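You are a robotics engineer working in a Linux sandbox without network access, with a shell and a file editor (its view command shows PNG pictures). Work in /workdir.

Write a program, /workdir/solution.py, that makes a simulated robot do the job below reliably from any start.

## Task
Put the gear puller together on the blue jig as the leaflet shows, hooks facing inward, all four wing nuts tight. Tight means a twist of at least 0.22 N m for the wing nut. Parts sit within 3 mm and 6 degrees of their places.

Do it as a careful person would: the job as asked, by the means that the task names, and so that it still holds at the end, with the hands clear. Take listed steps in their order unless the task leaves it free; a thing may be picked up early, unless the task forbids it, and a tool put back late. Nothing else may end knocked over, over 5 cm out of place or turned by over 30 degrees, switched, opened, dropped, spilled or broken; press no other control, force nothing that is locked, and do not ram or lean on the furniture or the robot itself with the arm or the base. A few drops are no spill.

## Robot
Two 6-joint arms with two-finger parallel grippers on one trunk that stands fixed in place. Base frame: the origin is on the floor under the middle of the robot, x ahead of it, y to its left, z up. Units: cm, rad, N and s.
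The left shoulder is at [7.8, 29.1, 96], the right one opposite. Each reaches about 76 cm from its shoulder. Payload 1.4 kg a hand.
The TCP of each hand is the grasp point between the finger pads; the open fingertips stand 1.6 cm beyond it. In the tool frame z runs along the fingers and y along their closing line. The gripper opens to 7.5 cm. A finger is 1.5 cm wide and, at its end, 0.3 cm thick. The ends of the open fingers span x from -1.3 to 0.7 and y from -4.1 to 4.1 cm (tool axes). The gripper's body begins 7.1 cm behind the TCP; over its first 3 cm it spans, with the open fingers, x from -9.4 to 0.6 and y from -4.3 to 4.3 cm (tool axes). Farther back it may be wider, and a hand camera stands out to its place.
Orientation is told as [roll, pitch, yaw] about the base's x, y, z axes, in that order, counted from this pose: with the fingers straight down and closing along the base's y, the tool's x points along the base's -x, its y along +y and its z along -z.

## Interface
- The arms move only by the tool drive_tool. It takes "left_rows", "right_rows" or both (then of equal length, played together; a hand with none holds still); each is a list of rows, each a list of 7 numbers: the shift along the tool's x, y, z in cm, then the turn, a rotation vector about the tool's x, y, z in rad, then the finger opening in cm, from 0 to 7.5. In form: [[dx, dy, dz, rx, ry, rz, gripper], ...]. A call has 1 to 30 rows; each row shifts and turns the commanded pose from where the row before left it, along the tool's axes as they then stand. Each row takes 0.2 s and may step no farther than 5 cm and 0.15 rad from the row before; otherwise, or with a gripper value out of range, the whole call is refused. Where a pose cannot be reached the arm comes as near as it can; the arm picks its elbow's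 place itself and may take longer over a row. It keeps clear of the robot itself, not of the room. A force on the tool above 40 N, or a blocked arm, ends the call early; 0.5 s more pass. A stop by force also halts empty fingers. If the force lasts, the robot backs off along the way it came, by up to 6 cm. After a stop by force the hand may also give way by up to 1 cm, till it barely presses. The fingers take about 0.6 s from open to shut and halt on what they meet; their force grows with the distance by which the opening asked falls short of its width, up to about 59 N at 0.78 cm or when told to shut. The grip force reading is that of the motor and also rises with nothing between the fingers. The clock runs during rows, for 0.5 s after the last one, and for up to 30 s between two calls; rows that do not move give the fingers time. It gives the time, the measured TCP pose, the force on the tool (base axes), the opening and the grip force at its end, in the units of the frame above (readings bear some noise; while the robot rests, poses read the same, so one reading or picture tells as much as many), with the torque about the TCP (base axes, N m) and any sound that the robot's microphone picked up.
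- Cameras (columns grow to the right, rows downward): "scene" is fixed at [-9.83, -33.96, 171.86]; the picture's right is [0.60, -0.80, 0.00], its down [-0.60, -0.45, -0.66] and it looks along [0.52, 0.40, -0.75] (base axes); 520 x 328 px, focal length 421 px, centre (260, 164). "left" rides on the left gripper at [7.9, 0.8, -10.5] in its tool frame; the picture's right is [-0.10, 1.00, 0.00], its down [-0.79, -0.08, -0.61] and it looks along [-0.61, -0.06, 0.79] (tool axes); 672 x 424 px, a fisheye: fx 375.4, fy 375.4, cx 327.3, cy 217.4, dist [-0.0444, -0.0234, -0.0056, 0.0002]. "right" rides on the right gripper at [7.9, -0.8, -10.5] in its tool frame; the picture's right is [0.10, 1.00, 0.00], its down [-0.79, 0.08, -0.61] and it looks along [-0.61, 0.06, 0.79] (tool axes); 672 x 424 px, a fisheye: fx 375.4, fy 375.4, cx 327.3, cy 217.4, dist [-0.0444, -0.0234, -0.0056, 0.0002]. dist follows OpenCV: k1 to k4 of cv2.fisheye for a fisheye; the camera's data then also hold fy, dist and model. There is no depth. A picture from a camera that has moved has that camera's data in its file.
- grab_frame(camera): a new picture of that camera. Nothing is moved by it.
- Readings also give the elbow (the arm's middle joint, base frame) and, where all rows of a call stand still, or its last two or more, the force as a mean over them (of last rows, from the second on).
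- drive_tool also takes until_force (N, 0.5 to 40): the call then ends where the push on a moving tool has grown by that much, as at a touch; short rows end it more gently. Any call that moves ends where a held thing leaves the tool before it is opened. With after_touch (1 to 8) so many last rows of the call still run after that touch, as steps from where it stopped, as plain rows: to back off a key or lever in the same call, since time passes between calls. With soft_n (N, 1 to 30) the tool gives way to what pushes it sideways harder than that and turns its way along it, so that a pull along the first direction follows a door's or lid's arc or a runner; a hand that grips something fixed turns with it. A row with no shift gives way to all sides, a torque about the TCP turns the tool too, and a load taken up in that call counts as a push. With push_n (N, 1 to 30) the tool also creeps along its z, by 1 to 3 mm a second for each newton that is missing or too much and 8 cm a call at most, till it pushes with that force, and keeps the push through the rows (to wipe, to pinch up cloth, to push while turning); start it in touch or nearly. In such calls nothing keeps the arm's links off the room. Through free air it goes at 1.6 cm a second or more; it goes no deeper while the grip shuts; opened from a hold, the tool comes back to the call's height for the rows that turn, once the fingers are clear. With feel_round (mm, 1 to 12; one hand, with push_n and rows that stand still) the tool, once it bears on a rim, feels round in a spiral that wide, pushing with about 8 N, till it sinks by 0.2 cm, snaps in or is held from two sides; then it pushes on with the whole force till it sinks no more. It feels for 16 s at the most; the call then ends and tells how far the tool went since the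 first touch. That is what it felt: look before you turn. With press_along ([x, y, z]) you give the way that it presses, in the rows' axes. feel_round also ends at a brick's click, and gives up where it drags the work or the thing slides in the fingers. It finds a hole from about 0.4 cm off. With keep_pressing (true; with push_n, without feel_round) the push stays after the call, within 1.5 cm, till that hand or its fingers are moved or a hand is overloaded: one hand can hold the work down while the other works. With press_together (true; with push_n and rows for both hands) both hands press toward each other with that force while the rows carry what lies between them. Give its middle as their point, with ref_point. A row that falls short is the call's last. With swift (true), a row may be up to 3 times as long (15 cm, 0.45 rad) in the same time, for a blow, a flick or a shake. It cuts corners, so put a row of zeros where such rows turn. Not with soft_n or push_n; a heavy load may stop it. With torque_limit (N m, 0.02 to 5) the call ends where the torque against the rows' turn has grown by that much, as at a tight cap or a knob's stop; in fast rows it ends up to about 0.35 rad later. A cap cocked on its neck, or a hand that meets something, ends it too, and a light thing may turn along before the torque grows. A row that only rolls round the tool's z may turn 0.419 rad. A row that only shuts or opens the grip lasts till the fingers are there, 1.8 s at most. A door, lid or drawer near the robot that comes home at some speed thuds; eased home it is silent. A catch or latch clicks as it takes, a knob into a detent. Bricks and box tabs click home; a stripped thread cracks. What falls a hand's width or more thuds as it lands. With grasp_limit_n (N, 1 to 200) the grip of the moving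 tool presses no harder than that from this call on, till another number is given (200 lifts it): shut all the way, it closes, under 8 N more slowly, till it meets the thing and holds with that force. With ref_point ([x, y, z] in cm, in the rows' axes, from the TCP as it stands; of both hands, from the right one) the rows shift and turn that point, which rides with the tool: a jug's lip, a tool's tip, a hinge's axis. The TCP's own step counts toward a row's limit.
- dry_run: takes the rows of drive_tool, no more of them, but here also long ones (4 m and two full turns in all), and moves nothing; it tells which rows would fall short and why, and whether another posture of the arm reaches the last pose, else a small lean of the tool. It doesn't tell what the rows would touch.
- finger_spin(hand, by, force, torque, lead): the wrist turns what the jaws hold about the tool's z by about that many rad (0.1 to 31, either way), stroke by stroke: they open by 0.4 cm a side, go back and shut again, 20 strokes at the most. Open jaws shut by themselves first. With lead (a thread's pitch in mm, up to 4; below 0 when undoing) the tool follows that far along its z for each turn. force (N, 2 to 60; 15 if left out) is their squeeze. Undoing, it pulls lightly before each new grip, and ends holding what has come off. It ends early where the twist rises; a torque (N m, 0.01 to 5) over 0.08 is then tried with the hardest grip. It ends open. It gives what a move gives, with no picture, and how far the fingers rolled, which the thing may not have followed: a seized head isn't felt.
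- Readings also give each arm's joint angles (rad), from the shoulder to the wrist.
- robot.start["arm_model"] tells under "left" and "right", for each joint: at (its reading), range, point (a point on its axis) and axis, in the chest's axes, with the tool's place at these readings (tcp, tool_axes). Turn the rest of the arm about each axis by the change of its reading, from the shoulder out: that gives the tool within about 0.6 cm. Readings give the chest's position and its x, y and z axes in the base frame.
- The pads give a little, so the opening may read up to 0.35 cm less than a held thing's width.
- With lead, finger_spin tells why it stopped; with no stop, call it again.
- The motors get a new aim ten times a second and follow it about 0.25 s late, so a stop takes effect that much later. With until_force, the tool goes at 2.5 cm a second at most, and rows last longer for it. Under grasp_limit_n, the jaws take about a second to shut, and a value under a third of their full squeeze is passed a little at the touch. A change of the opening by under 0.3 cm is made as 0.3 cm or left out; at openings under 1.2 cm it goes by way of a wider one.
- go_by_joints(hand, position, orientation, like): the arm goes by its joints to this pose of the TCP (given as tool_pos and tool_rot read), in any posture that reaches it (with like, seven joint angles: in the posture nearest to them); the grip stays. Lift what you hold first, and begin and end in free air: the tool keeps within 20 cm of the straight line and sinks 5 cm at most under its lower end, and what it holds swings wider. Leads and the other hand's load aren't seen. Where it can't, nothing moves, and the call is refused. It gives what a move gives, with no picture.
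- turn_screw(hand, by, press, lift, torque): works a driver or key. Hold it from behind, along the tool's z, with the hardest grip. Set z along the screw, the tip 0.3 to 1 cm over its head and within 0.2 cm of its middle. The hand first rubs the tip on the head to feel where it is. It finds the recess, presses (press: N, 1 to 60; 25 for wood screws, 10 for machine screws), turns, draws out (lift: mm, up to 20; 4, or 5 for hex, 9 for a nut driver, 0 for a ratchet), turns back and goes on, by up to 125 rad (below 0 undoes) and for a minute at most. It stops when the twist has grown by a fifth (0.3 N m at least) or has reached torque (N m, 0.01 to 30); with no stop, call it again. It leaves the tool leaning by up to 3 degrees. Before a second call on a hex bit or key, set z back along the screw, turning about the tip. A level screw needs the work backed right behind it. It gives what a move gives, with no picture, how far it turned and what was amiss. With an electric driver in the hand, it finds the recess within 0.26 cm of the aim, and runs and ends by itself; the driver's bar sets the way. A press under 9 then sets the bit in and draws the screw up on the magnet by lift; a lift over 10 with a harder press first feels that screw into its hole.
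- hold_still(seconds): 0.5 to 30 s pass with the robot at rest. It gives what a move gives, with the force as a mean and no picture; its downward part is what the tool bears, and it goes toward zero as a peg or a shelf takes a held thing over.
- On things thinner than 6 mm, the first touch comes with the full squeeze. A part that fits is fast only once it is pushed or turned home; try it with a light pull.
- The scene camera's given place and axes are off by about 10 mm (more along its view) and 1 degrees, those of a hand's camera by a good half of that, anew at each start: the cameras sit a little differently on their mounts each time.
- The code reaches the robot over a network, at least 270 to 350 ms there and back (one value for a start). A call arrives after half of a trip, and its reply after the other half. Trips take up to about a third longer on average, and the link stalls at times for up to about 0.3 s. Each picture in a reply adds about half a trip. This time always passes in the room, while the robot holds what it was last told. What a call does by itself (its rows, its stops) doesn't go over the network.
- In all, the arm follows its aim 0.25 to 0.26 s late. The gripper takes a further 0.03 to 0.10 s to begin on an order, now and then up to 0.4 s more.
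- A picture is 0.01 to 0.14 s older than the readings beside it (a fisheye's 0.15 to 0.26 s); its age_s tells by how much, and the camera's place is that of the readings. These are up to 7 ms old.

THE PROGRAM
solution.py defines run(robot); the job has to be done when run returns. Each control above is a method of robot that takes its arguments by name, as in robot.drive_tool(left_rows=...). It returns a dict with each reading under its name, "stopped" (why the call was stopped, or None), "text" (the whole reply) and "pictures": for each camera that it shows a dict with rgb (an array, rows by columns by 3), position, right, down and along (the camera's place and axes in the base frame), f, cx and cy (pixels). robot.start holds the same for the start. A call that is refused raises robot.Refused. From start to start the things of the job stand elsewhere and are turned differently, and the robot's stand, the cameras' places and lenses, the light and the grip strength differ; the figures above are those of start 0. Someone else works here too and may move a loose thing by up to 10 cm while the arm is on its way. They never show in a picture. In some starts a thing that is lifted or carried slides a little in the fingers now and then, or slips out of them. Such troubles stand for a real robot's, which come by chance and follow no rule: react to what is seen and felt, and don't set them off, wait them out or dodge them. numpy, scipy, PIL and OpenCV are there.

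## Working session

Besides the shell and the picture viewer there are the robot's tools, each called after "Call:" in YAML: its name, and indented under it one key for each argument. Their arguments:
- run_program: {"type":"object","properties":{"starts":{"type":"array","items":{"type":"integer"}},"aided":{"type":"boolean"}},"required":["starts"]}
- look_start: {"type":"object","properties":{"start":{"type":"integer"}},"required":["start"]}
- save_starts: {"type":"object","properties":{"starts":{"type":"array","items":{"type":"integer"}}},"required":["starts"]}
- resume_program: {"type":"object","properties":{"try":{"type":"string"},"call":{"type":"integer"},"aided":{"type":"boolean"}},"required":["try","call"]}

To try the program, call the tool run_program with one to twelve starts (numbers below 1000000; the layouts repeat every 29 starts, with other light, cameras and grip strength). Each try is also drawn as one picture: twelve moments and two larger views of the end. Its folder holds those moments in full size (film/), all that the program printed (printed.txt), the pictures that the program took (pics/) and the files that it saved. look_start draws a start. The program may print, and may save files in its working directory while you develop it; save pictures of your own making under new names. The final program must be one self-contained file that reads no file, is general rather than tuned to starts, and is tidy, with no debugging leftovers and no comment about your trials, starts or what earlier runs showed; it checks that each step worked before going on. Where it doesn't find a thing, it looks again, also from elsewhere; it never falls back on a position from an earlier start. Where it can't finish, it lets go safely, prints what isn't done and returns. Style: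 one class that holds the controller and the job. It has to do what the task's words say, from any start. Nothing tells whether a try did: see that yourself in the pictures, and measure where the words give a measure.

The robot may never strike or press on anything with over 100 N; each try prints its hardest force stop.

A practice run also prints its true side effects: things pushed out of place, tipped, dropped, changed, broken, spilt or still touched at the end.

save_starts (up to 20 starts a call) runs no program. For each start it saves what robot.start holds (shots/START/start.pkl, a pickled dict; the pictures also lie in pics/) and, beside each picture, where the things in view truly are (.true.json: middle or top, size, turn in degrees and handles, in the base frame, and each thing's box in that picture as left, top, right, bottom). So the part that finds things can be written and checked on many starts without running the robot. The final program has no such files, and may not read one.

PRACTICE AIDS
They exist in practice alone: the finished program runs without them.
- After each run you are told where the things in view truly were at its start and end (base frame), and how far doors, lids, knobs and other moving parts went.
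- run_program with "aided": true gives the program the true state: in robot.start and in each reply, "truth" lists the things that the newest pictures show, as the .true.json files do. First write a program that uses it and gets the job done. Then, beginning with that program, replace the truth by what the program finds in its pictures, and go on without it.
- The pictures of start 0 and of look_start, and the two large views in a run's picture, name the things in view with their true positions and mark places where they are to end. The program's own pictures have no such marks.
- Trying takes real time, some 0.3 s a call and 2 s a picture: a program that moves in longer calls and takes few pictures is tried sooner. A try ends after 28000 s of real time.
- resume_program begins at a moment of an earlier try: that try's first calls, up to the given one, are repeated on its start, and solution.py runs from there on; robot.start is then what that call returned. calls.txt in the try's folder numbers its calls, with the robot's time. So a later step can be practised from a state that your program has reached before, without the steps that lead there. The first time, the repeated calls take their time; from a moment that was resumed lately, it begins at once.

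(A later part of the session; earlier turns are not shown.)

```bash
cd /workdir; cat src/e_cal.py src/f_plan.py src/g_job.py src/h_place.py src/i_nut.py
```

```text
    # ------------------------------------------------------------ calibrating

    def calibrate(self, move_jig):
        """Fits the joints' zeros, the cameras' mounts and the arms' feet to all sightings of the jig."""
        scale = np.r_[DOUBT, DOUBT, np.array([5, 5, 0.5]) * (1 if move_jig else 1e-6)]
        for _ in range(3):
            normal, pull = np.eye(39), -np.r_[self.arms[0].error, self.arms[1].error, 0, 0, 0] / scale
            for sighting in self.sightings:
                arm = sighting.arm
                first = 18 * (arm is self.arms[1])
                mount = arm.mount @ nudge(arm.error[6:12])
                slope = np.zeros((6, 39))
                if sighting.joints is None:
                    miss = gap(np.eye(4), sighting.camera @ inverse(mount))
                else:
                    tool = tool_at(arm, sighting.joints)
                    miss = gap(tool, self.jig.pose @ sighting.camera @ inverse(mount))
                    slope[:, first:first + 6] = np.kron(np.eye(2), tool[:3, :3].T) @ jacobian(arm, sighting.joints)
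                    slope[:, first + 12:first + 18] = adjoint(inverse(tool) @ frame(arm.foot))
                    slope[:, 36:] = -adjoint(inverse(tool) @ self.jig.pose)[:, [0, 1, 5]]
                slope[:, first + 6:first + 12] = adjoint(mount)
                slope *= scale
                weight = np.linalg.inv(sighting.doubt)
                weight /= 1 + miss @ weight @ miss / 40
                normal += slope.T @ weight @ slope
                pull += slope.T @ weight @ miss
            step = np.linalg.solve(normal, pull) * scale
            self.arms[0].error += step[:18]
            self.arms[1].error += step[18:36]
            self.jig.pose = self.jig.pose @ level(step[36], step[37], 0, step[38])

    def jig_fit(self, view, doubt):
        """How the jig appears moved in a view, where its pose is uncertain by about doubt cm; None if it isn't seen."""
        things = [(self.jig.shape, self.jig.pose)]
        others = [(part.shape, self.pose_in(view, part)) for part in self.parts if part.pose is not None]
        if len(outline(view, things, others).points) < 150:
            return None
        rough, fits = doubt > 0.35, []
        for shift in [shift for _, shift in slide(view, things, min(24 * doubt, 60), others, 3)] if rough else [np.eye(4)]:
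            fit = settle(view, [(self.jig.shape, shift @ self.jig.pose)], shift @ view.tool, np.repeat([1, 0.05], 3) * min(doubt, 1),
                         others, (10, 8, 6, 4, 3, 2.5, 2.5) if rough else (6, 4, 3, 2.5, 2.5))
            fit.motion = fit.motion @ shift
            fits.append(fit)
        best = max(fits, key=lambda fit: fit.match, default=None)
        return best if best and best.match > 0.55 else None

    def sight_jig(self, view, doubt, move_jig=False):
        """Uses a view of the jig to calibrate."""
        fit = self.jig_fit(view, doubt)
        if fit:
            self.sightings.append(Item(arm=view.arm, joints=view.joints, camera=inverse(fit.motion @ self.jig.pose) @ view.pose,
                                       doubt=fit.doubt + np.diag(np.repeat([0.06, 0.002], 3) ** 2)))
            self.calibrate(move_jig)
        return fit

    def pose_in(self, view, part):
        return view.tool @ part.grip if part is view.arm.held else part.pose

    def viewpoints(self, arm, target, distances, yaws, tilts):
        """Joints from which the camera looks at a point, in clear air."""
        cloud, radial = self.surroundings(), np.arctan2(*(target - arm.foot)[1::-1])
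        for distance, yaw, tilt in product(distances, yaws, tilts):
            pose = hand_pose((0, 0, 0), radial + yaw, tilt)
            pose[:3, 3] = target - pose[:3, :3] @ (LENS + distance * np.array([-0.33, 0, 0.944]))
            joints = solve(arm, pose, 0.12)
            if joints is not None and pose[2, 3] > 84 and min(self.clearance(pose, cloud, 0, 7.5)) > 2.5:
                yield joints

    def learn_arm(self, arm, count=8):
        """Looks at the jig from stances as unlike each other as can be."""
        options = [joints for spot in ((0, 0, 0), (-6, 5, 0), (5, 3, 0), (-5, -6, 0), (4, -6, 0))
                   for joints in self.viewpoints(arm, carry(self.jig.pose, spot), (22, 30), np.linspace(-1.5, 1.5, 7), (-0.3, 0, 0.3, 0.6))]
        for joints in list(options[::3]):
            options += [joints + (0, 0, 0, 0, lean, 0) - (lean * 0.45 * arm.signs[0] * arm.signs[4], 0.04, 0, 0, 0, 0) for lean in (-0.3, 0.3)]
        cloud = self.surroundings()
        options = np.array([joints for joints in options if min(self.clearance(tool_at(arm, joints), cloud, 0, 7.5)) > 2.5])
        chosen = [options[np.abs(options - options.mean(0)).sum(1).argmin()]]
        while len(chosen) < count:
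            apart = np.linalg.norm((options[:, None] - chosen) * (1.5, 1, 1, 1, 2, 0.7), axis=2).min(1)
            chosen.append(options[apart.argmax()])
        seen = 0
        while chosen:
            here = self.joints(arm) if seen else chosen[0]
            self.travel(arm, chosen.pop(np.abs(np.array(chosen) - here).max(1).argmin()), 7.5)
            seen += bool(self.sight_jig(self.look(arm), (3, 2, 1.5, 1)[min(seen, 3)], True))
        if seen < count / 2:
            raise Failed('the jig is not where it seemed to be')

    # ------------------------------------------------------------ choosing a grip

    def grips(self, part, leans):
        """The ways to hold a part, cheapest first: the tool's pose in the part's axes."""
        kind, found = KINDS[part.kind], []
        for pinch, tilt, lean, (rank, depth) in product(kind.pinches, np.radians(range(-180, 180, 5)), leans, enumerate(kind.depths)):
            axes = turn(X * lean) @ turn(-Y * tilt) @ DOWN
            if (part.pose[:3, :3] @ pinch.pose[:3, :3] @ axes)[2, 2] < -0.5:
                pad = ((FRONT + np.interp(depth, FINGER[:, 0], FINGER[:, 1])) / 2, 0, depth)
                found.append(Item(tool=pinch.pose @ frame(axes=axes) @ frame(-np.array(pad)), pinch=pinch, width=pinch.width,
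                                  cost=pinch.cost + 0.6 * rank + 12 * abs(lean)))
        return found

    def strain(self, arm, pose, lift):
        """What a stance costs that has to be reached from straight above, or None where it can't be."""
        joints = solve(arm, pose, 0.1)
        if joints is None or solve(arm, frame(Z * lift) @ pose, 0.06) is None:
            return None
        tilt = np.arcsin(np.clip(-pose[2, 0], -1, 1))
        return 4 * (tilt - 0.1) ** 2 + 0.1 * joints[5] ** 2 + 3 * max(0.6 - abs(joints[2] - STRAIGHT), 0)

    def room(self, pose, cloud, width, opening, low=0.0):
        """What the want of room for the hand costs, or None where it doesn't fit."""
        surfaces, things = self.clearance(pose, cloud, width, opening)
        balls = hand_balls(opening)[8:]
        if surfaces < low or things < 0.02:
            return None
        return 6 * max(0.45 - things, 0)

    def plan(self, part, goals, lift, leans=(0.0,), arms=None):
        """The best arm and grip to take a part from where it lies to one of the goals."""
        cloud, found = self.surroundings([part]), []
        for grip, arm in product(self.grips(part, leans), arms or self.arms):
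            start = self.strain(arm, part.pose @ grip.tool, 1.5)
            for goal in goals if start is not None else ():
                pose = goal @ grip.tool
                end = self.strain(arm, pose, lift + 0.8) if pose[2, 2] < -0.5 else None
                if end is not None:
                    found.append(Item(arm=arm, grip=grip, goal=goal, cost=grip.cost + 0.5 * start + end))
        best, taking = None, {}
        for plan in sorted(found, key=lambda plan: plan.cost):
            grip = plan.grip
            if best and plan.cost >= best.cost:
                break
            if grip not in taking:
                own = hand_gap(carry(inverse(grip.tool), part.shape.cloud), grip.width + 0.3, grip.width + 0.3).min()
                taking[grip] = self.room(part.pose @ grip.tool, cloud, grip.width, grip.width + 1.0) if own > -0.02 else None
            if taking[grip] is None:
                continue
            for plan.release in np.arange(0, max(lift - 0.45, 0.01), 0.2):
                giving = self.room(frame(Z * plan.release) @ plan.goal @ grip.tool, cloud, grip.width, grip.width + 0.8)
                if giving == 0:
                    break
            if giving is not None:
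                plan.cost += taking[grip] + giving + 0.3 * plan.release
                best = plan if best is None or plan.cost < best.cost else best
        return best

    # ------------------------------------------------------------ taking

    def neighbours(self, view, part, pose):
        """The things that may hide a part."""
        things = [(other.shape, self.pose_in(view, other)) for other in self.fixtures + self.parts if other is not part]
        return [(shape, at) for shape, at in things if np.linalg.norm(at[:2, 3] - pose[:2, 3]) < shape.radius + part.shape.radius + 5]

    def refit(self, view, part, spread, reach=0, turns=(0,)):
        """Fits a lying part to a view, starting from where it is thought to be."""
        others, fits = self.neighbours(view, part, part.pose), []
        pivot = frame(carry(part.pose, KINDS[part.kind].middle))
        for angle in turns:
            pose = pivot @ level(0, 0, 0, angle) @ inverse(pivot) @ part.pose
            for shift in [shift for _, shift in slide(view, [(part.shape, pose)], reach, others, 3)] if reach else [np.eye(4)]:
                shift = frame(ground(view, pixels_of(view, pivot[:3, 3] + shift[:3, 3]), pivot[2, 3]) - pivot[:3, 3])
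                fit = settle(view, [(part.shape, shift @ pose)], shift @ pivot, np.array(spread), others)
                fit.pose = fit.motion @ shift @ pose
                fits.append(fit)
        return max(fits, key=lambda fit: fit.match, default=Item(match=0.0))

    def held_fit(self, view, part, spread=(0.15, 0.05, 0.15, 0.03, 0.08, 0.05)):
        """Fits the part in the fingers to a view."""
        whole = Item(**{**vars(view), 'usable': view.whole})
        fit = settle(whole, [(part.shape, view.tool @ part.grip)], view.tool @ frame(Z), np.array(spread), view.fingers)
        fit.grip = inverse(view.tool) @ fit.motion @ view.tool @ part.grip
        return fit

    def take(self, part, plan):
        arm, grip = plan.arm, plan.grip
        opening = grip.width + 1.6
        pose = part.pose @ grip.tool
        self.travel(arm, solve(arm, frame(Z) @ pose @ frame(-4.5 * Z), 0.02), opening)
        view = self.look(arm)
        wobble = 0.2 if part.kind == 'yoke' else 0.01
        fit = self.refit(view, part, (0.3, 0.3, 0.15, wobble, wobble, 0.1), 50, (0, -0.15, 0.15))
        self.note('refit', part.kind, round(fit.match, 2), gap(part.pose, fit.pose))
        part.pose = fit.pose
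        pose = part.pose @ grip.tool
        self.line(arm, pose @ frame(-3 * Z))
        self.reach(arm, pose @ frame(-3 * Z), within=(0.15, 0.15, 0.4, 0.03, 0.03, 0.03), tries=2)
        self.line(arm, pose)
        self.note('reach', self.reach(arm, pose, within=(0.12, 0.12, 0.12, 0.03, 0.03, 0.03)), gap(pose, self.tool(arm)))
        self.set_grip(arm, 0, 12 if part.kind == 'washer' else 200)
        off = gap(pose, self.tool(arm))
        self.note('shut', self.opening(arm), self.now[arm.name + '_finger_force'], off)
        part.grip = inverse(grip.tool @ nudge(off * (1, 0, 1, 0, 1, 0)))
        arm.held = part
        here = self.tool(arm)
        self.line(arm, frame(1.5 * Z) @ here, pace=0.7, rest=0)
        self.line(arm, frame(2.5 * Z) @ here @ frame(-2 * Z))
        fit = self.held_fit(self.look(arm), part)
        self.note('held', round(fit.match, 2), gap(part.grip, fit.grip), self.opening(arm))
        part.grip = fit.grip

    # ------------------------------------------------------------ placing

    def miss(self, arm, goal):
        """How far the held part is from a pose: shift and turn in the base's axes."""
        pose = self.tool(arm) @ arm.held.grip
        return np.r_[pose[:3, 3] - goal[:3, 3], rotvec(pose[:3, :3] @ goal[:3, :3].T)]

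    def bearing(self, arm, joints, point, push):
        """The aim at which a point on the tool bears down with a force, but for friction."""
        return self.slack(arm, joints) - jacobian(arm, joints, point)[2] * push / 100 / STIFFNESS

    def tap(self, arm, pose, push=3.0, lift=0.25):
        """Lifts the held part a little, aims it with the wrist and lowers it onto a pose with the shoulder."""
        stance, shoulder, used = self.stance(arm), np.eye(6)[1], [1, 3, 4, 5]
        slope = jacobian(arm, stance, pose[:3, 3])
        step = np.zeros(6)
        step[used] = np.linalg.solve(slope[[0, 1, 2, 5]][:, used], -self.miss(arm, pose)[[0, 1, 2, 5]])
        friction, rest = self.friction(arm, stance), self.slack(arm, stance + step)
        pull = friction * np.clip(step / 0.002, -1, 1) * (0, 0, 0, 1, 1, 1)
        raised = rest + shoulder * (lift / slope[2, 1] - friction[1])
        down = self.bearing(arm, stance + step, pose[:3, 3], push) + shoulder * friction[1]
        self.drive(arm, [raised - step * (1 - shoulder)] * 2 + [raised + pull] * 2
                   + [(rest + shoulder * friction[1] + down + pull) / 2, down, down])

    def shake(self, arm, count, width=0.02):
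        """Offsets of the aim that circle the wrist just beyond its friction, and end in the middle."""
        angles = np.arange(count) * np.pi / 3
        ways = np.c_[np.zeros((count, 3)), np.cos(angles), np.sin(angles), np.sin(0.75 * angles)]
        return np.vstack([ways * (arm.friction + width), np.zeros(6)])

    def sink(self, arm, depth, push=4.0, width=0.015):
        """Slides the held part straight down, shaking it so that it doesn't jam."""
        tool, stance = self.tool(arm), self.stance(arm)
        count = int(np.clip(depth / 0.25, 6, 18))
        stops = [solve(arm, frame(-Z * depth * min((k + 1) / (count - 2), 1)) @ tool, 0.0) for k in range(count + 1)]
        if any(stop is None for stop in stops):
            raise Failed('a pose is out of reach')
        point = (tool @ arm.held.grip)[:3, 3]
        pull = self.friction(arm, stance) * np.sign(stops[-1] - stance) * (0, 1, 1, 0, 0, 0)
        self.drive(arm, [self.bearing(arm, stop, point, push) + pull for stop in stops] + self.shake(arm, count, width))

    def sight(self, arm, seat):
        """Looks at the held part and the jig together; gives the seat's pose as this view has it."""
        view, part = self.look(arm), arm.held
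        held, jig = self.held_fit(view, part, (0.08, 0.04, 0.08, 0.02, 0.04, 0.04)), self.jig_fit(view, 0.2)
        self.note('sight', held.match, jig and jig.match, gap(part.grip, held.grip), jig and (jig.motion @ seat - seat)[:3, 3])
        part.grip = held.grip
        return jig.motion @ seat if jig else seat

    def insert(self, arm, seat, drop, short=0.0):
        """Finds the hole by tapping, and slides the held part home."""
        part, chance = arm.held, np.random.default_rng(0)
        self.travel(arm, solve(arm, frame(Z * (drop + 3)) @ seat @ inverse(part.grip), 0.02))
        goal = seat
        for attempt in range(24):
            if attempt % 4 == 0:
                self.line(arm, frame(Z * (drop + 0.8)) @ goal @ inverse(part.grip))
                goal = self.sight(arm, seat)
                self.reach(arm, frame(Z * (drop + 0.35)) @ goal @ inverse(part.grip), part.grip[:3, 3], (0.15, 0.15, 0.2, 0.015, 0.015, 0.02), 3)
                self.note('aimed', self.miss(arm, goal))
            self.tap(arm, frame(np.r_[chance.normal(0, min(0.015 * attempt, 0.12), 2), drop]) @ goal)
            self.note('tap', self.miss(arm, goal))
            if self.miss(arm, goal)[2] > drop - 0.35:
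                self.drive(arm, arm.aim + self.shake(arm, 9))
                self.note('shaken', self.miss(arm, goal))
            if self.miss(arm, goal)[2] < drop - 0.35:
                for _ in range(3):
                    self.sink(arm, max(self.miss(arm, goal)[2] - short, 0))
                    self.note('sunk', self.miss(arm, goal))
                    if self.miss(arm, goal)[2] < short + 0.2:
                        return True
                return False
        return False

    def release(self, arm, opening):
        part, arm.held = arm.held, None
        part.pose = self.tool(arm) @ part.grip
        self.set_grip(arm, opening)
        self.line(arm, frame(Z * 3) @ self.tool(arm), learn=False)

    # ------------------------------------------------------------ screwing

    def twist(self, arm, angle, push=4.0, step=0.12, **options):
        """Turns the held nut clockwise about the upright through its middle, bearing down on it."""
        tool, stance = self.tool(arm), self.stance(arm)
        middle, count = (tool @ arm.held.grip)[:3, 3], int(abs(angle) / step) + 1
        stops = [solve(arm, level(*middle - Z * PITCH * part / (2 * np.pi), -part) @ frame(-middle) @ tool, 0.01)
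                 for part in angle * np.arange(1, count + 1) / count]
        stops = [stop for stop in stops if stop is not None]
        ways = np.clip(np.diff(stops, axis=0, prepend=[stance]) / 0.003, -1, 1)
        ways[:, 1] = np.maximum(ways[:, 1], 0) + 0.3 * np.minimum(ways[:, 1], 0)
        aims = [self.bearing(arm, stop, middle, push) + self.friction(arm, stop) * way for stop, way in zip(stops, ways)]
        return self.drive(arm, aims + aims[-1:], **options)

    def find_nut(self, view, part, seat):
        """Fits a nut on its bolt to a view: it can only be turned and stand higher or lower."""
        jig = self.jig_fit(view, 0.2)
        seat = jig.motion @ seat if jig else seat
        others, fits = self.neighbours(view, part, seat), []
        for yaw, rise in product(np.arange(12) * np.pi / 12, (0.1, 0.4, 0.7)):
            pose = seat @ level(0, 0, rise, yaw)
            fit = settle(view, [(part.shape, pose)], pose, np.array([0.05, 0.05, 0.2, 0.01, 0.01, 0.15]), others)
            fit.pose, fit.seat = fit.motion @ pose, seat
            fits.append(fit)
        return max(fits, key=lambda fit: fit.match)
```

```bash
cd /workdir; cat dev/hooks.py dev/aid.py dev/steps.py dev/e8.py dev/e9.py dev/fake.py dev/lib.py dev/show.py dev/zoom.py dev/offcal.py
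```

```text
import pickle, time
np.set_printoptions(precision=2, suppress=True, linewidth=200)
class Spy:
    def __init__(s, robot):
        s.r=robot; s.start=robot.start; s.Refused=robot.Refused; s.log=[]; s.n=0; s.job=None; s.last=robot.start
    def __getattr__(s, name):
        f=getattr(s.r,name)
        def call(**k):
            r=f(**k); s.n+=1; s.last=r
            if r.get('stopped') or any('out of reach' in key for key in r): say('!!',s.n,name,r.get('stopped'),[r[t] for t in r if 'out of reach' in t])
            snd=[l for l in r['text'].split('\n') if 'sound' in l or 'hear' in l or 'micro' in l]
            if snd: say('!! sound',s.n,snd)
            return r
        return call
import builtins,sys,traceback
def say(*a):
    with open('log.txt','a') as f: builtins.print(*a,file=f)
def fmt(x):
    if isinstance(x,np.ndarray) and x.shape==(6,): return '[%5.1f %5.1f %5.1f |%5.1f %5.1f %5.1f]'%(*x[:3]*10,*np.degrees(x[3:]))
    if isinstance(x,np.ndarray) and x.shape==(3,): return '[%5.1f %5.1f %5.1f]'%(*x*10,)
    if isinstance(x,float): return '%.2f'%x
    return str(x)
class Dev(Assembler):
    def note(s,*a):
        say(s.robot.n,*map(fmt,a))
        if s.log and s.log[-1]['kind']=='pic' and 'tag' not in s.log[-1]: s.log[-1]['tag']=a[0]
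    def __init__(s, robot):
        spy=Spy(robot); super().__init__(spy); s.log=[]; s.t0=time.time()
    def look(s, arm, *a, **k):
        v=super().look(arm,*a,**k); r=s.robot.last; pic=dict(r['pictures'][arm.name])
        pic['rgb']=cv2.imencode('.png',pic['rgb'])[1]
        v.n=s.robot.n
        s.log.append(dict(kind='pic',n=s.robot.n,h=arm.name,pic=pic,truth=r.get('truth'),t=s.now['time_s'],q=v.joints,aim=arm.aim.copy(),op=v.opening,pose=v.pose.copy(),error=arm.error.copy()))
        return v
    def drive(s, arm, aims, *a, **k):
        q0=s.joints(arm); ok=super().drive(arm,aims,*a,**k)
        s.log.append(dict(kind='move',n=s.robot.n,h=arm.name,q0=q0,aim=arm.aim.copy(),q=s.joints(arm),t=s.now['time_s'],F=s.now[arm.name+'_ft_force'],M=s.now[arm.name+'_moment'],op=s.opening(arm),ff=s.now[arm.name+'_finger_force']))
        return ok
    def save(s):
        st={k:v for k,v in s.robot.start.items()}
        pickle.dump(dict(start=st,log=s.log),open('log.pkl','wb'))

def truth_pose(t):
    c=np.array(t['centre']); yw=np.radians(t['yaw']); n=t['name']
    if n=='link bolt': return 'bolt',(level(*c,yw)@frame(axes=turn(X*np.radians(t['tilt']))))@frame(-2*Z)
    if n=='wing nut': return 'nut',(level(*c,yw)@frame(axes=turn(X*np.radians(t['tilt']))))@frame(-1.1*Z)
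    if n=='puller link': return 'link',level(*c,yw)@frame(-.23*Z)
    if n=='brass washer': return 'washer',level(*c,yw)@frame(-.12*Z)
    if n=='puller jaw': return 'jaw',level(*c,yw)@frame(axes=turn(X*np.pi*(t['tilt']>90)))@frame((.635,4.845,0))
    if n=='puller yoke': return 'yoke',level(*c,yw)@frame(axes=turn(X*0.07))@frame((0,2.95,0))
    return None,None
def add_truth(j,T):
    for t in T or ():
        k,p=truth_pose(t)
        if k and not any(q.kind==k and np.linalg.norm(q.pose[:3,3]-p[:3,3])<1.5 for q in j.parts) and sum(q.kind==k for q in j.parts)<dict(jaw=2,yoke=1).get(k,4):
            j.parts.append(Item(kind=k,shape=KINDS[k].shape,pose=p,grip=None,placed=False))
def setup(j,T):
    add_truth(j,T)
    links=[t for t in T if t['name']=='puller link']; link=max(links,key=lambda t:t['centre'][1]); c=link['centre']
    j.jig.pose=level(c[0]-6.3,c[1]+23.3,75)
    b=level(c[0],c[1],BOARD,np.radians(link['yaw']))@frame((-9.4,-8.7,0))
    j.fixtures.append(Item(kind='rack',shape=board_shape([(.88,22,x,0) for x in (7.2,11.6,-6.2)],.78),pose=b))
    j.boxes+=[(b@frame(-Z),np.array([15.5,12,1])),(j.jig.pose@frame(-Z),np.array([10.6,14.5,1])),(j.jig.pose@frame((19,-4,-1),turn(Y*.3))@frame((2,0,14)),np.array([2,24,14]))]
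    for p in j.parts:
        if p.kind=='jaw' and p.pose[2,2]<0:
            b=frame(p.pose[:3,3]*(1,1,0)+Z*BOARD,p.pose[:3,:3]@FLIP[:3,:3])@frame((10.7,-5,0)); j.boxes.append((b@frame(-Z),np.array([15.5,12,1])))
            j.fixtures.append(Item(kind='board',shape=board_shape([(1.7,1.7,4,4.5),(1.7,1.7,12.8,4.4),(1.7,1.7,8.4,-5.5)],1.3),pose=b))
def dump(j,name):
    d=dict(arms=[{k:v for k,v in vars(a).items() if k!='held'} for a in j.arms],held=[j.parts.index(a.held) if a.held else None for a in j.arms],
      fixtures=[f.pose for f in j.fixtures],boxes=j.boxes,parts=[{k:v for k,v in vars(p).items() if k!='shape'} for p in j.parts],n=j.robot.n)
    pickle.dump(d,open(f'state_{name}.pkl','wb')); say('STATE',name,j.robot.n)
def load(robot,path,cls=None):
    """a job as it stood at a dump, for resume_program"""
    d=pickle.load(open(path,'rb')); j=(cls or Dev).__new__(cls or Dev)
    j.robot=Spy(robot); j.robot.n=d['n']; j.now=robot.start; j.log=[]; j.t0=time.time()
    j.arms=[Item(**a,held=None) for a in d['arms']]
    j.jig=Item(kind='jig',shape=jig_shape(),pose=d['fixtures'][0]); j.seats=seats(); j.sightings=[]; j.boxes=d['boxes']
    shapes=[board_shape([(.88,22,x,0) for x in (7.2,11.6,-6.2)],.78),board_shape([(1.7,1.7,4,4.5),(1.7,1.7,12.8,4.4),(1.7,1.7,8.4,-5.5)],1.3)]
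    j.fixtures=[j.jig]+[Item(kind='board',shape=s,pose=p) for s,p in zip(shapes,d['fixtures'][1:])]
    j.parts=[Item(**p,shape=KINDS[p['kind']].shape) for p in d['parts']]
    for a,h in zip(j.arms,d['held']): a.held=None if h is None else j.parts[h]
    return j
def step(j,k,last):
    seat=j.seats[k]; S=j.jig.pose@seat.pose
    cands=[p for p in j.parts if p.kind==seat.kind and not p.placed]
    if seat.kind=='jaw': cands=[p for p in cands if p.pose[2,2]*S[2,2]>0]
    if seat.kind=='washer': cands=cands[-1:] if k==11 else cands[:1]
    plans=[(j.plan(p,[S@m for m in KINDS[seat.kind].alike[::3 if seat.kind=='washer' else 1]],seat.drop),p) for p in cands]
    plans=[x for x in plans if x[0]]
    if not plans: say('no plan',k); return None
    plan,part=min(plans,key=lambda x:x[0].cost); arm=plan.arm
    if last is not None and last is not arm: j.park(last)
    say('===',k,seat.kind,arm.name,fmt(plan.cost),'tilt',fmt(np.degrees(np.arcsin(-(plan.goal@plan.grip.tool)[2,0]))),'release',plan.release,'t',j.now['time_s'])
    j.take(part,plan); dump(j,f'h{k}')
    ok=j.insert(arm,plan.goal,seat.drop,0.45*(seat.kind=='washer'))
    if not ok: say('FAILED'); return None
    j.release(arm,plan.grip.width+0.9); part.placed=True; part.pose=plan.goal
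    j.look(arm); j.note('after'); add_truth(j,j.robot.last.get('truth')); dump(j,f'p{k}')
    return arm
def step(j,k,last):
    seat=j.seats[k]; S=j.jig.pose@seat.pose
    cands=[p for p in j.parts if p.kind==seat.kind and not p.placed]
    if seat.kind=='jaw': cands=[p for p in cands if p.pose[2,2]*S[2,2]>0]
    if seat.kind=='washer': cands=cands[-1:] if k==11 else cands[:1]
    plans=[(j.plan(p,[S@m for m in KINDS[seat.kind].alike[::3 if seat.kind=='washer' else 1]],seat.drop),p) for p in cands]
    plans=[x for x in plans if x[0]]
    if not plans: say('no plan',k); return None
    plan,part=min(plans,key=lambda x:x[0].cost); arm=plan.arm
    if last is not None and last is not arm: j.park(last)
    say('===',k,seat.kind,arm.name,fmt(plan.cost),'tilt',fmt(np.degrees(np.arcsin(-(plan.goal@plan.grip.tool)[2,0]))),'release',plan.release,'t',j.now['time_s'])
    j.take(part,plan); dump(j,f'h{k}')
    ok=j.insert(arm,plan.goal,seat.drop,0.45*(seat.kind=='washer'))
    if not ok: say('FAILED'); return None
    j.release(arm,plan.grip.width+0.9); part.placed=True; part.pose=plan.goal
    j.look(arm); j.note('after'); add_truth(j,j.robot.last.get('truth')); dump(j,f'p{k}')
    return arm
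def run(robot):
    j=load(robot,'/workdir/runs/019_start22/state_n0.pkl'); arm=j.arms[1]; part=arm.held
    try:
        seat=j.seats[18]; S=j.jig.pose@seat.pose; drop=seat.drop
        S=level(*S[:3,3],heading(j.tool(arm)@part.grip)+3.0)
        j.line(arm,frame(Z*1.5)@j.tool(arm)); j.twist(arm,-3.0,0)
        j.line(arm,frame(Z*(drop+0.8))@S@inverse(part.grip))
        goal=j.sight(arm,S)
        j.reach(arm,frame(Z*(drop+0.35))@goal@inverse(part.grip),part.grip[:3,3],(0.1,0.1,0.2,0.015,0.015,0.02),3)
        def tell(tag): j.note(tag,j.miss(arm,goal),j.opening(arm),j.now['right_ft_force'],j.now['right_moment'])
        tell('aimed'); dump(j,'n0')
        j.tap(arm,frame(Z*drop)@goal); tell('tap')
        j.drive(arm,arm.aim+j.shake(arm,9)); tell('shaken')
        j.look(arm); j.note('on')
        for k in range(6):
            j.twist(arm,0.5); tell('twist')
        j.look(arm); j.note('turned'); dump(j,'n1')
        q=j.stance(arm); p=(j.tool(arm)@part.grip)[:3,3]
        j.drive(arm,[j.bearing(arm,q,p,-4)-j.friction(arm,q)*np.eye(6)[1]]*3); tell('pulled')
        j.look(arm); j.note('pulled')
        j.drive(arm,[j.bearing(arm,q,p,2)+j.friction(arm,q)*np.eye(6)[1]]*3); tell('back')
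        j.release(arm,2.8); j.look(arm); j.note('after'); say([t for t in j.robot.last['truth'] if t['name'] in('wing nut','link bolt') and t['centre'][0]<35 and t['centre'][1]>-10]); dump(j,'n2')
    except Exception: say(traceback.format_exc())
    finally: j.save()
def step(j,k,last):
    seat=j.seats[k]; S=j.jig.pose@seat.pose
    cands=[p for p in j.parts if p.kind==seat.kind and not p.placed]
    if seat.kind=='jaw': cands=[p for p in cands if p.pose[2,2]*S[2,2]>0]
    if seat.kind=='washer': cands=cands[-1:] if k==11 else cands[:1]
    plans=[(j.plan(p,[S@m for m in KINDS[seat.kind].alike[::3 if seat.kind=='washer' else 1]],seat.drop),p) for p in cands]
    plans=[x for x in plans if x[0]]
    if not plans: say('no plan',k); return None
    plan,part=min(plans,key=lambda x:x[0].cost); arm=plan.arm
    if last is not None and last is not arm: j.park(last)
    say('===',k,seat.kind,arm.name,fmt(plan.cost),'tilt',fmt(np.degrees(np.arcsin(-(plan.goal@plan.grip.tool)[2,0]))),'release',plan.release,'t',j.now['time_s'])
    j.take(part,plan); dump(j,f'h{k}')
    ok=j.insert(arm,plan.goal,seat.drop,0.45*(seat.kind=='washer'))
    if not ok: say('FAILED'); return None
    j.release(arm,plan.grip.width+0.9); part.placed=True; part.pose=plan.goal
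    j.look(arm); j.note('after'); add_truth(j,j.robot.last.get('truth')); dump(j,f'p{k}')
    return arm
def run(robot):
    j=load(robot,'/workdir/runs/021_start22/state_n3.pkl'); arm=j.arms[1]; part=[p for p in j.parts if p.kind=='nut'][1]
    try:
        seat=j.seats[18]; S=j.jig.pose@seat.pose
        radial=np.arctan2(*(S[:3,3]-arm.foot)[1::-1]); pad=frame((0.12,0,-1.1))
        def tell(tag): 
            j.note(tag,j.miss(arm,S),j.opening(arm),j.now['right_ft_force'],j.now['right_moment'],'lag',np.round((arm.aim-j.joints(arm))*1e3),j.now['time_s'])
        tight=False
        for k in range(22):
            if k%3==0 or part.pose[2,3]-S[2,3]<0.2:
                f=j.find_nut(j.look(arm),part,S); part.pose=f.pose; j.note('nut',f.match,gap(f.seat,f.pose),[(t['centre'],t['yaw']) for t in j.robot.last['truth'] if t['name']=='wing nut' and t['centre'][2]>78])
                rise=gap(f.seat,f.pose)[2]
            else: rise-=PITCH/2
            if rise<0.2: dump(j,f's{k}')
            start=wrap(heading(part.pose)-radial-1.0,np.pi)+1.0; tips=start<0.2 or start>1.85
            if tips: start=wrap(start+np.pi/2-1.0,np.pi)+1.0
            P=hand_pose(part.pose[:3,3]+Z*(1.6 if tips else 0.7),radial+start,0.1)@pad
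            op=5.4 if tips else 3.2
            j.go(arm,[solve(arm,frame(Z*2.3)@P)],grips=op); j.line(arm,P); j.note('at',tips,gap(P,j.tool(arm)))
            j.set_grip(arm,0,25); part.grip=inverse(j.tool(arm))@part.pose; arm.held=part; tell('shut')
            angle=np.pi if start>1.25 else start+1.5
            if rise>0.14: j.twist(arm,angle,2.0,0.14); tell('twisted')
            else:
                for m in range(int(angle/0.15)):
                    j.twist(arm,0.15,2.0,0.06); tell('  step')
                    if abs(j.now['right_moment'][2])>0.7: tight=True; break
            part.pose=j.tool(arm)@part.grip; arm.held=None
            j.set_grip(arm,op); j.line(arm,frame(Z*2.3)@j.tool(arm))
            if tight: break
        f=j.find_nut(j.look(arm),part,S); j.note('nut',f.match,gap(f.seat,f.pose)); dump(j,'n4')
    except Exception: say(traceback.format_exc())
    finally: j.save()
"""kinematic stand-in to catch python errors: python3 dev/fake.py START"""
import sys,pickle,json,os,numpy as np
sys.path.insert(0,'/workdir'); import solution as S
s=int(sys.argv[1]); st=pickle.load(open(f'/workdir/shots/{s}/start.pkl','rb'))
st['truth']=[t for c in ('scene','left','right') for t in json.load(open(f'/workdir/shots/{s}/pics/000_{c}.true.json'))['things']]
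j=S.Dev(S.Item(start=st,Refused=Exception)); S.setup(j,st['truth'])
import time
for seat in j.seats:
    t=time.time(); G=j.jig.pose@seat.pose
    ps=[(j.plan(p,[G@m for m in S.KINDS[seat.kind].alike],seat.drop),p) for p in j.parts if p.kind==seat.kind and not p.placed]
    print(seat.kind,[pl and (pl.arm.name[0],round(pl.cost,1),int(np.degrees(np.arcsin(-(pl.goal@pl.grip.tool)[2,0]))),round(pl.release,1)) for pl,p in ps],round(time.time()-t,1))
    ok=[x for x in ps if x[0]]
    if ps:
        p=min(ok,key=lambda x:x[0].cost)[1] if ok else ps[0][1]; p.placed=True; p.pose=G
import sys,glob,pickle,time
for f in sorted(glob.glob('/workdir/src/[a-y]_*.py')): _src=globals().get('_src','')+open(f).read()
open('/workdir/tmp/_all.py','w').write(_src); exec(compile(_src,'/workdir/tmp/_all.py','exec')); del _src
sys.path.insert(0,'/workdir/dev')
from mont import mont
np.set_printoptions(precision=3,suppress=True,linewidth=200)
def draw(view,things,others=(),s=2,img=None,col=(0,255,0)):
    im=cv2.resize(np.clip(view.raw[:,:,::-1] if hasattr(view,'raw') else view.rgb[:,:,::-1],0,255).astype(np.uint8),None,fx=s,fy=s,interpolation=cv2.INTER_CUBIC) if img is None else img
    if len(things):
      o=outline(view,things,others)
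      for u in pixels_of(view,o.points): 
        x,y=np.round((u+0.5)*s-0.5).astype(int); im[y,x]=col
        if s>=3: im[y:y+2,x:x+2]=col
    return im
def crop(view,im,p,w,h,s):
    u=pixels_of(view,p); x=int(np.clip(u[0]-w/2,0,672-w));y=int(np.clip(u[1]-h/2,0,424-h))
    return cv2.rotate(im[y*s:(y+h)*s,x*s:(x+w)*s],cv2.ROTATE_180)
def loadrun(run):
    d=pickle.load(open(glob.glob(f'/workdir/runs/{run}/log.pkl')[0],'rb'))
    d['pics']=[e for e in d['log'] if e['kind']=='pic']
    return d
def rgb(e): return cv2.imdecode(e['pic']['rgb'],1)
def viewof(e,pose=None):
    p=dict(e['pic']);p['rgb']=rgb(e); v=make_view(p,e['pose'] if pose is None else pose); v.raw=p['rgb']; v.opening=e['op']; v.joints=e['q']; return v
exec(open('/workdir/dev/lib.py').read())
d=loadrun(sys.argv[1]); L=d['pics']
idx=eval(sys.argv[2]); 
mont([cv2.rotate(rgb(L[i])[:,:,::-1],cv2.ROTATE_180) for i in idx],'/workdir/tmp/a.png',int(sys.argv[3]),float(sys.argv[4]),[f"{i} #{L[i]['n']} {L[i].get('tag','')}" for i in idx])
print(len(L))
exec(open('/workdir/dev/lib.py').read())
d=loadrun(sys.argv[1]); L=d['pics']
idx=eval(sys.argv[2]); w=int(sys.argv[5]) if len(sys.argv)>5 else 200
mont([cv2.rotate(rgb(L[i])[:,:,::-1],cv2.ROTATE_180)[235-w*2//5:235+w*2//5,345-w//2:345+w//2] for i in idx],'/workdir/tmp/a.png',int(sys.argv[3]),float(sys.argv[4]),[f"{i} #{L[i]['n']} {L[i].get('tag','')}" for i in idx])
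print(len(L))
exec(open('/workdir/dev/lib.py').read())
def gripmask(views):
    g=np.array([v.rgb.max(2) for v in views]); m=np.percentile(g,80,axis=0)<85
    lab,n=ndimage.label(m); m=lab==np.bincount(lab[m]).argmax()
    return cv2.dilate(m.astype(np.uint8),np.ones((9,9),np.uint8))
def offcal(run,jig0,verbose=True):
    d=loadrun(run); j=Assembler(Item(start=d['start'])); j.jig.pose=level(*jig0,75); A={a.name:a for a in j.arms}
    P=d['pics']
    for e in P: e['v']=viewof(e)
    for h in A:
        vs=[e['v'] for e in P if e['h']==h and e['op']>7.3 and e.get('tag')!='side']
        if len(vs)>4:
            m=gripmask(vs)
            for v in vs: v.usable[m>0]=0
    for rnd in range(3):
        j.sightings=[] if rnd else j.sightings
        for e in P:
            if e['op']<7.3 or (rnd==0 and e.get('tag')!='jig'): continue
            a=A[e['h']]; v=e['v']; v.pose=j.camera(a,e['q']); tool=tool_at(a,e['q']); th=[(j.jig.shape,j.jig.pose)]
            if len(outline(v,th).points)<200: continue
            ms=[m for _,m in slide(v,th,42,count=3)] if rnd==0 else [np.eye(4)]; best=None
            for m in ms:
                f=settle(v,[(j.jig.shape,m@j.jig.pose)],m@tool,np.array([1,1,1,.05,.05,.05])*(1 if rnd==0 else 0.3),reaches=(10,8,6,4,3,2.5,2.5) if rnd==0 else (4,3,2.5,2.5)); f.T=f.motion@m@j.jig.pose
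                if best is None or f.match>best.match: best=f
            e['match']=best.match
            if best.match>0.6:
                j.sightings.append(Item(arm=a,joints=e['q'],camera=inverse(best.T)@v.pose,doubt=best.doubt+np.diag(np.r_[[.06]*3,[.002]*3]**2)))
                e['cj']=inverse(best.T)@v.pose
                if rnd==0: j.calibrate(True)
        j.calibrate(True);j.calibrate(True)
    r=[]
    for e in P:
        a=A[e['h']];e['v'].pose=j.camera(a,e['q'])
        if 'cj' in e: r.append(gap(e['v'].pose,j.jig.pose@e['cj']))
    if verbose: print(run,len(r),'rms',np.sqrt((np.array(r)**2).mean(0)),j.jig.pose[:2,3],heading(j.jig.pose))
    return j,P
def cached(run):
    d=loadrun(run); j=Assembler(Item(start=d['start'])); A={a.name:a for a in j.arms}
    j.arms[0].error,j.arms[1].error,j.jig.pose=pickle.load(open(f'/workdir/tmp/cal_{run}.pkl','rb'))
    P=d['pics']
    for e in P: e['v']=viewof(e); e['v'].pose=j.camera(A[e['h']],e['q'])
    for h in A:
        vs=[e['v'] for e in P if e['h']==h and e['op']>7.3 and e.get('tag')!='side']
        if len(vs)>4:
            m=gripmask(vs)
            for v in vs: v.usable[m>0]=0
    return j,P,d
def ortho(v,T,w,h,s=40,gain=1,grid=True):
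    xs=(np.arange(int(w*s))+.5)/s-w/2; ys=h/2-(np.arange(int(h*s))+.5)/s
    p=np.stack([*np.meshgrid(xs,ys),np.zeros((len(ys),len(xs)))],-1)
    im=sample(v.raw,pixels_of(v,carry(T,p)),cv2.INTER_CUBIC)[:,:,::-1].astype(float)
    im=np.ascontiguousarray(np.clip(255*(im/255)**(1/gain),0,255).astype(np.uint8))
    if grid:
      for x in range(-int(w/2),int(w/2)+1):
        for y in range(-int(h/2),int(h/2)+1):
            cv2.circle(im,(int((x+w/2)*s),int((h/2-y)*s)),3 if x==y==0 else 1,(0,255,0),-1)
    return im
import json,os
def fromfolder(run,start):
    """log.pkl for a run that has only pictures"""
    st=pickle.load(open(f'/workdir/shots/{start}/start.pkl','rb')); j=Assembler(Item(start=st)); A={a.name:a for a in j.arms}; log=[]
    for f in sorted(glob.glob(f'/workdir/runs/{run}/pics/*.json')):
        n,h=os.path.basename(f)[:-5].split('_')
        if n=='000': continue
        p=json.load(open(f)); p['rgb']=cv2.imencode('.png',cv2.imread(f[:-4]+'png')[:,:,::-1])[1]
        pose=picture_pose(p); q=solve(A[h],pose@inverse(A[h].mount),-0.05)
        if q is not None: log.append(dict(kind='pic',n=int(n),h=h,pic=p,q=q,op=7.5,pose=pose))
    return dict(start=st,log=log)
def zoom(v,p,w=90,s=4,g=1.6,things=(),others=(),h=None):
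    im=cv2.resize(v.raw[:,:,::-1],None,fx=s,fy=s,interpolation=cv2.INTER_CUBIC)
    im=(255*(im/255)**(1/g)).astype(np.uint8)
    if len(things): im=draw(v,things,others,s,im)
    return crop(v,im,np.array(p,float),w,h or w,s)
def unrot(x,y,sc=1): return np.array([671-x/sc,423-y/sc])
```

View /workdir/start0/pics/000_scene.png

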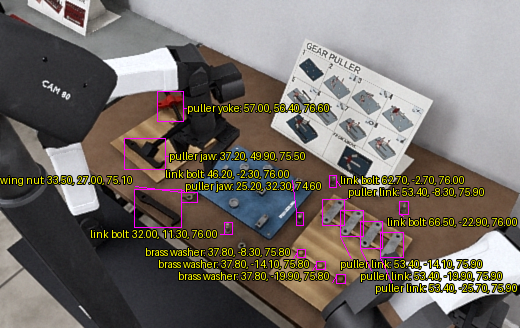

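```bash
cd /workdir; cat dev/truths.py dev/mont.py; ls runs; ls runs/018_start22 runs/018_start22/film; cat shots/0/pics/000_scene.true.json | head -60; cat shots/0/pics/000_scene.json; du -sh runs shots; df -h . | tail -1
```

```text
import json,sys,pickle
for s in range(int(sys.argv[1]),int(sys.argv[2])):
    T={}
    for c in ['scene','left','right']:
        for t in json.load(open(f'shots/{s}/pics/000_{c}.true.json'))['things']:
            T[(t['name'],tuple(t['centre']))]=t
    d=pickle.load(open(f'shots/{s}/start.pkl','rb'))
    print('==',s,'chest',d['chest position'],d['chest axes'][0],'L',d['left_tool_pos'],'R',d['right_tool_pos'])
    names=sorted(set(k[0] for k in T))
    for n in names:
        ts=[t for k,t in T.items() if k[0]==n]
        if n in('puller link','brass washer'): ts=[ts[0],ts[-1]]
        print('  ',n,' '.join(f"({t['centre'][0]:.0f},{t['centre'][1]:.0f},{t['centre'][2]} y{t['yaw']:.0f}{' t%d'%t['tilt'] if t['tilt'] else ''})" for t in ts))
import sys,cv2,numpy as np
def mont(files,out,cols=3,scale=1.0,labels=None):
    ims=[cv2.imread(f) if isinstance(f,str) else f for f in files]
    ims=[cv2.resize(i,None,fx=scale,fy=scale,interpolation=cv2.INTER_CUBIC if scale>1 else cv2.INTER_AREA) for i in ims]
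    h=max(i.shape[0] for i in ims);w=max(i.shape[1] for i in ims)
    rows=(len(ims)+cols-1)//cols
    M=np.zeros((rows*h,cols*w,3),np.uint8)
    for k,i in enumerate(ims):
        r,c=divmod(k,cols)
        M[r*h:r*h+i.shape[0],c*w:c*w+i.shape[1]]=i
        l=labels[k] if labels else (files[k][-24:] if isinstance(files[k],str) else str(k))
        cv2.putText(M,l,(c*w+3,r*h+14),0,0.45,(0,255,255),1)
    cv2.imwrite(out,M)
if __name__=='__main__':
    mont(sys.argv[4:],sys.argv[1],int(sys.argv[2]),float(sys.argv[3]))
003_start0
004_start0
005_start0
006_start0
006_start1
007_start0
007_start12
007_start22
007_start5
008_start12
008_start19
008_start4
009_start13
009_start5
010_start12
010_start22
011_start22
012_start22
013_start22
014_start22
015_start22
016_start22
017_start22
018_start22
019_start22
020_start22
021_start22
022_start22
runs/018_start22:
calls.txt
film
film.png
log.pkl
log.txt
pics
printed.txt
solution.py
state_h11.pkl
state_h12.pkl
state_h13.pkl
state_h14.pkl
state_p11.pkl
state_p12.pkl
state_p13.pkl
state_p14.pkl

runs/018_start22/film:
00_529s.png
01_560s.png
02_560s.png
03_591s.png
04_591s.png
05_622s.png
06_622s.png
07_655s.png
08_655s.png
09_694s.png
10_694s.png
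11_709s.png
{"time_s": 0.0, "things": [{"name": "puller yoke", "centre": [57.0, 56.4, 76.6], "size": [10.4, 20.0, 3.3], "yaw": -27.0, "tilt": 0, "foot_top_z": [74.9, 78.2], "box": [157, 91, 183, 121]}, {"name": "puller jaw", "centre": [37.2, 49.9, 75.5], "size": [3.8, 17.5, 1.2], "yaw": 175.0, "tilt": 180, "foot_top_z": [74.9, 76.1], "box": [124, 138, 165, 169]}, {"name": "puller jaw", "centre": [25.2, 32.3, 74.6], "size": [3.8, 17.5, 1.2], "yaw": 3.0, "tilt": 0, "foot_top_z": [74.0, 75.2], "box": [134, 189, 181, 227]}, {"name": "link bolt", "centre": [32.0, 11.3, 76.0], "size": [1.7, 2.0, 4.0], "yaw": 89.0, "tilt": 0, "foot_top_z": [74.0, 78.0], "box": [224, 222, 232, 234]}, {"name": "puller link", "centre": [53.4, -8.3, 75.9], "size": [9.4, 2.4, 0.5], "yaw": 0.0, "tilt": 0, "foot_top_z": [75.7, 76.2], "box": [322, 199, 344, 225]}, {"name": "brass washer", "centre": [37.8, -8.3, 75.8], "size": [2.2, 2.2, 0.2], "yaw": -90.0, "tilt": 0, "foot_top_z": [75.7, 75.9], "box": [297, 249, 305, 257]}, {"name": "link bolt", "centre": [46.2, -2.3, 76.0], "size": [1.7, 2.0, 4.0], "yaw": 155.0, "tilt": 0, "foot_top_z": [74.0, 78.0], "box": [296, 212, 303, 225]}, {"name": "puller link", "centre": [53.4, -14.1, 75.9], "size": [9.4, 2.4, 0.5], "yaw": 0.0, "tilt": 0, "foot_top_z": [75.7, 76.2], "box": [340, 210, 363, 236]}, {"name": "brass washer", "centre": [37.8, -14.1, 75.8], "size": [2.2, 2.2, 0.2], "yaw": -90.0, "tilt": 0, "foot_top_z": [75.7, 75.9], "box": [316, 261, 325, 269]}, {"name": "link bolt", "centre": [66.5, -22.9, 76.0], "size": [1.7, 2.0, 4.0], "yaw": 145.0, "tilt": 0, "foot_top_z": [74.0, 78.0], "box": [399, 201, 408, 214]}, {"name": "puller link", "centre": [53.4, -19.9, 75.9], "size": [9.4, 2.4, 0.5], "yaw": 0.0, "tilt": 0, "foot_top_z": [75.7, 76.2], "box": [360, 221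, 382, 248]}, {"name": "brass washer", "centre": [37.8, -19.9, 75.8], "size": [2.2, 2.2, 0.2], "yaw": -90.0, "tilt": 0, "foot_top_z": [75.7, 75.9], "box": [336, 274, 345, 283]}, {"name": "link bolt", "centre": [62.7, -2.7, 76.0], "size": [1.7, 2.0, 4.0], "yaw": -11.0, "tilt": 0, "foot_top_z": [74.0, 78.0], "box": [329, 175, 336, 187]}, {"name": "puller link", "centre": [53.4, -25.7, 75.9], "size": [9.4, 2.4, 0.5], "yaw": 0.0, "tilt": 0, "foot_top_z": [75.7, 76.2], "box": [380, 232, 403, 257]}, {"name": "brass washer", "centre": [37.8, -25.7, 75.8], "size": [2.2, 2.2, 0.2], "yaw": -90.0, "tilt": 0, "foot_top_z": [75.7, 75.9]}, {"name": "wing nut", "centre": [33.5, 27.0, 75.1], "size": [4.4, 1.9, 2.2], "yaw": 146.0, "tilt": 0, "foot_top_z": [74.0, 76.2], "box": [181, 192, 197, 202]}]}{"position": [-9.83, -33.96, 171.86], "right": [0.6017, -0.7987, 0.0], "down": [-0.602, -0.4535, -0.6572], "along": [0.5249, 0.3955, -0.7537], "f": 420.6, "cx": 260.0, "cy": 164.0, "age_s": 0.08}812M	runs
127M	shots
/dev/vda        252G  2.4G   79G   3% /
```

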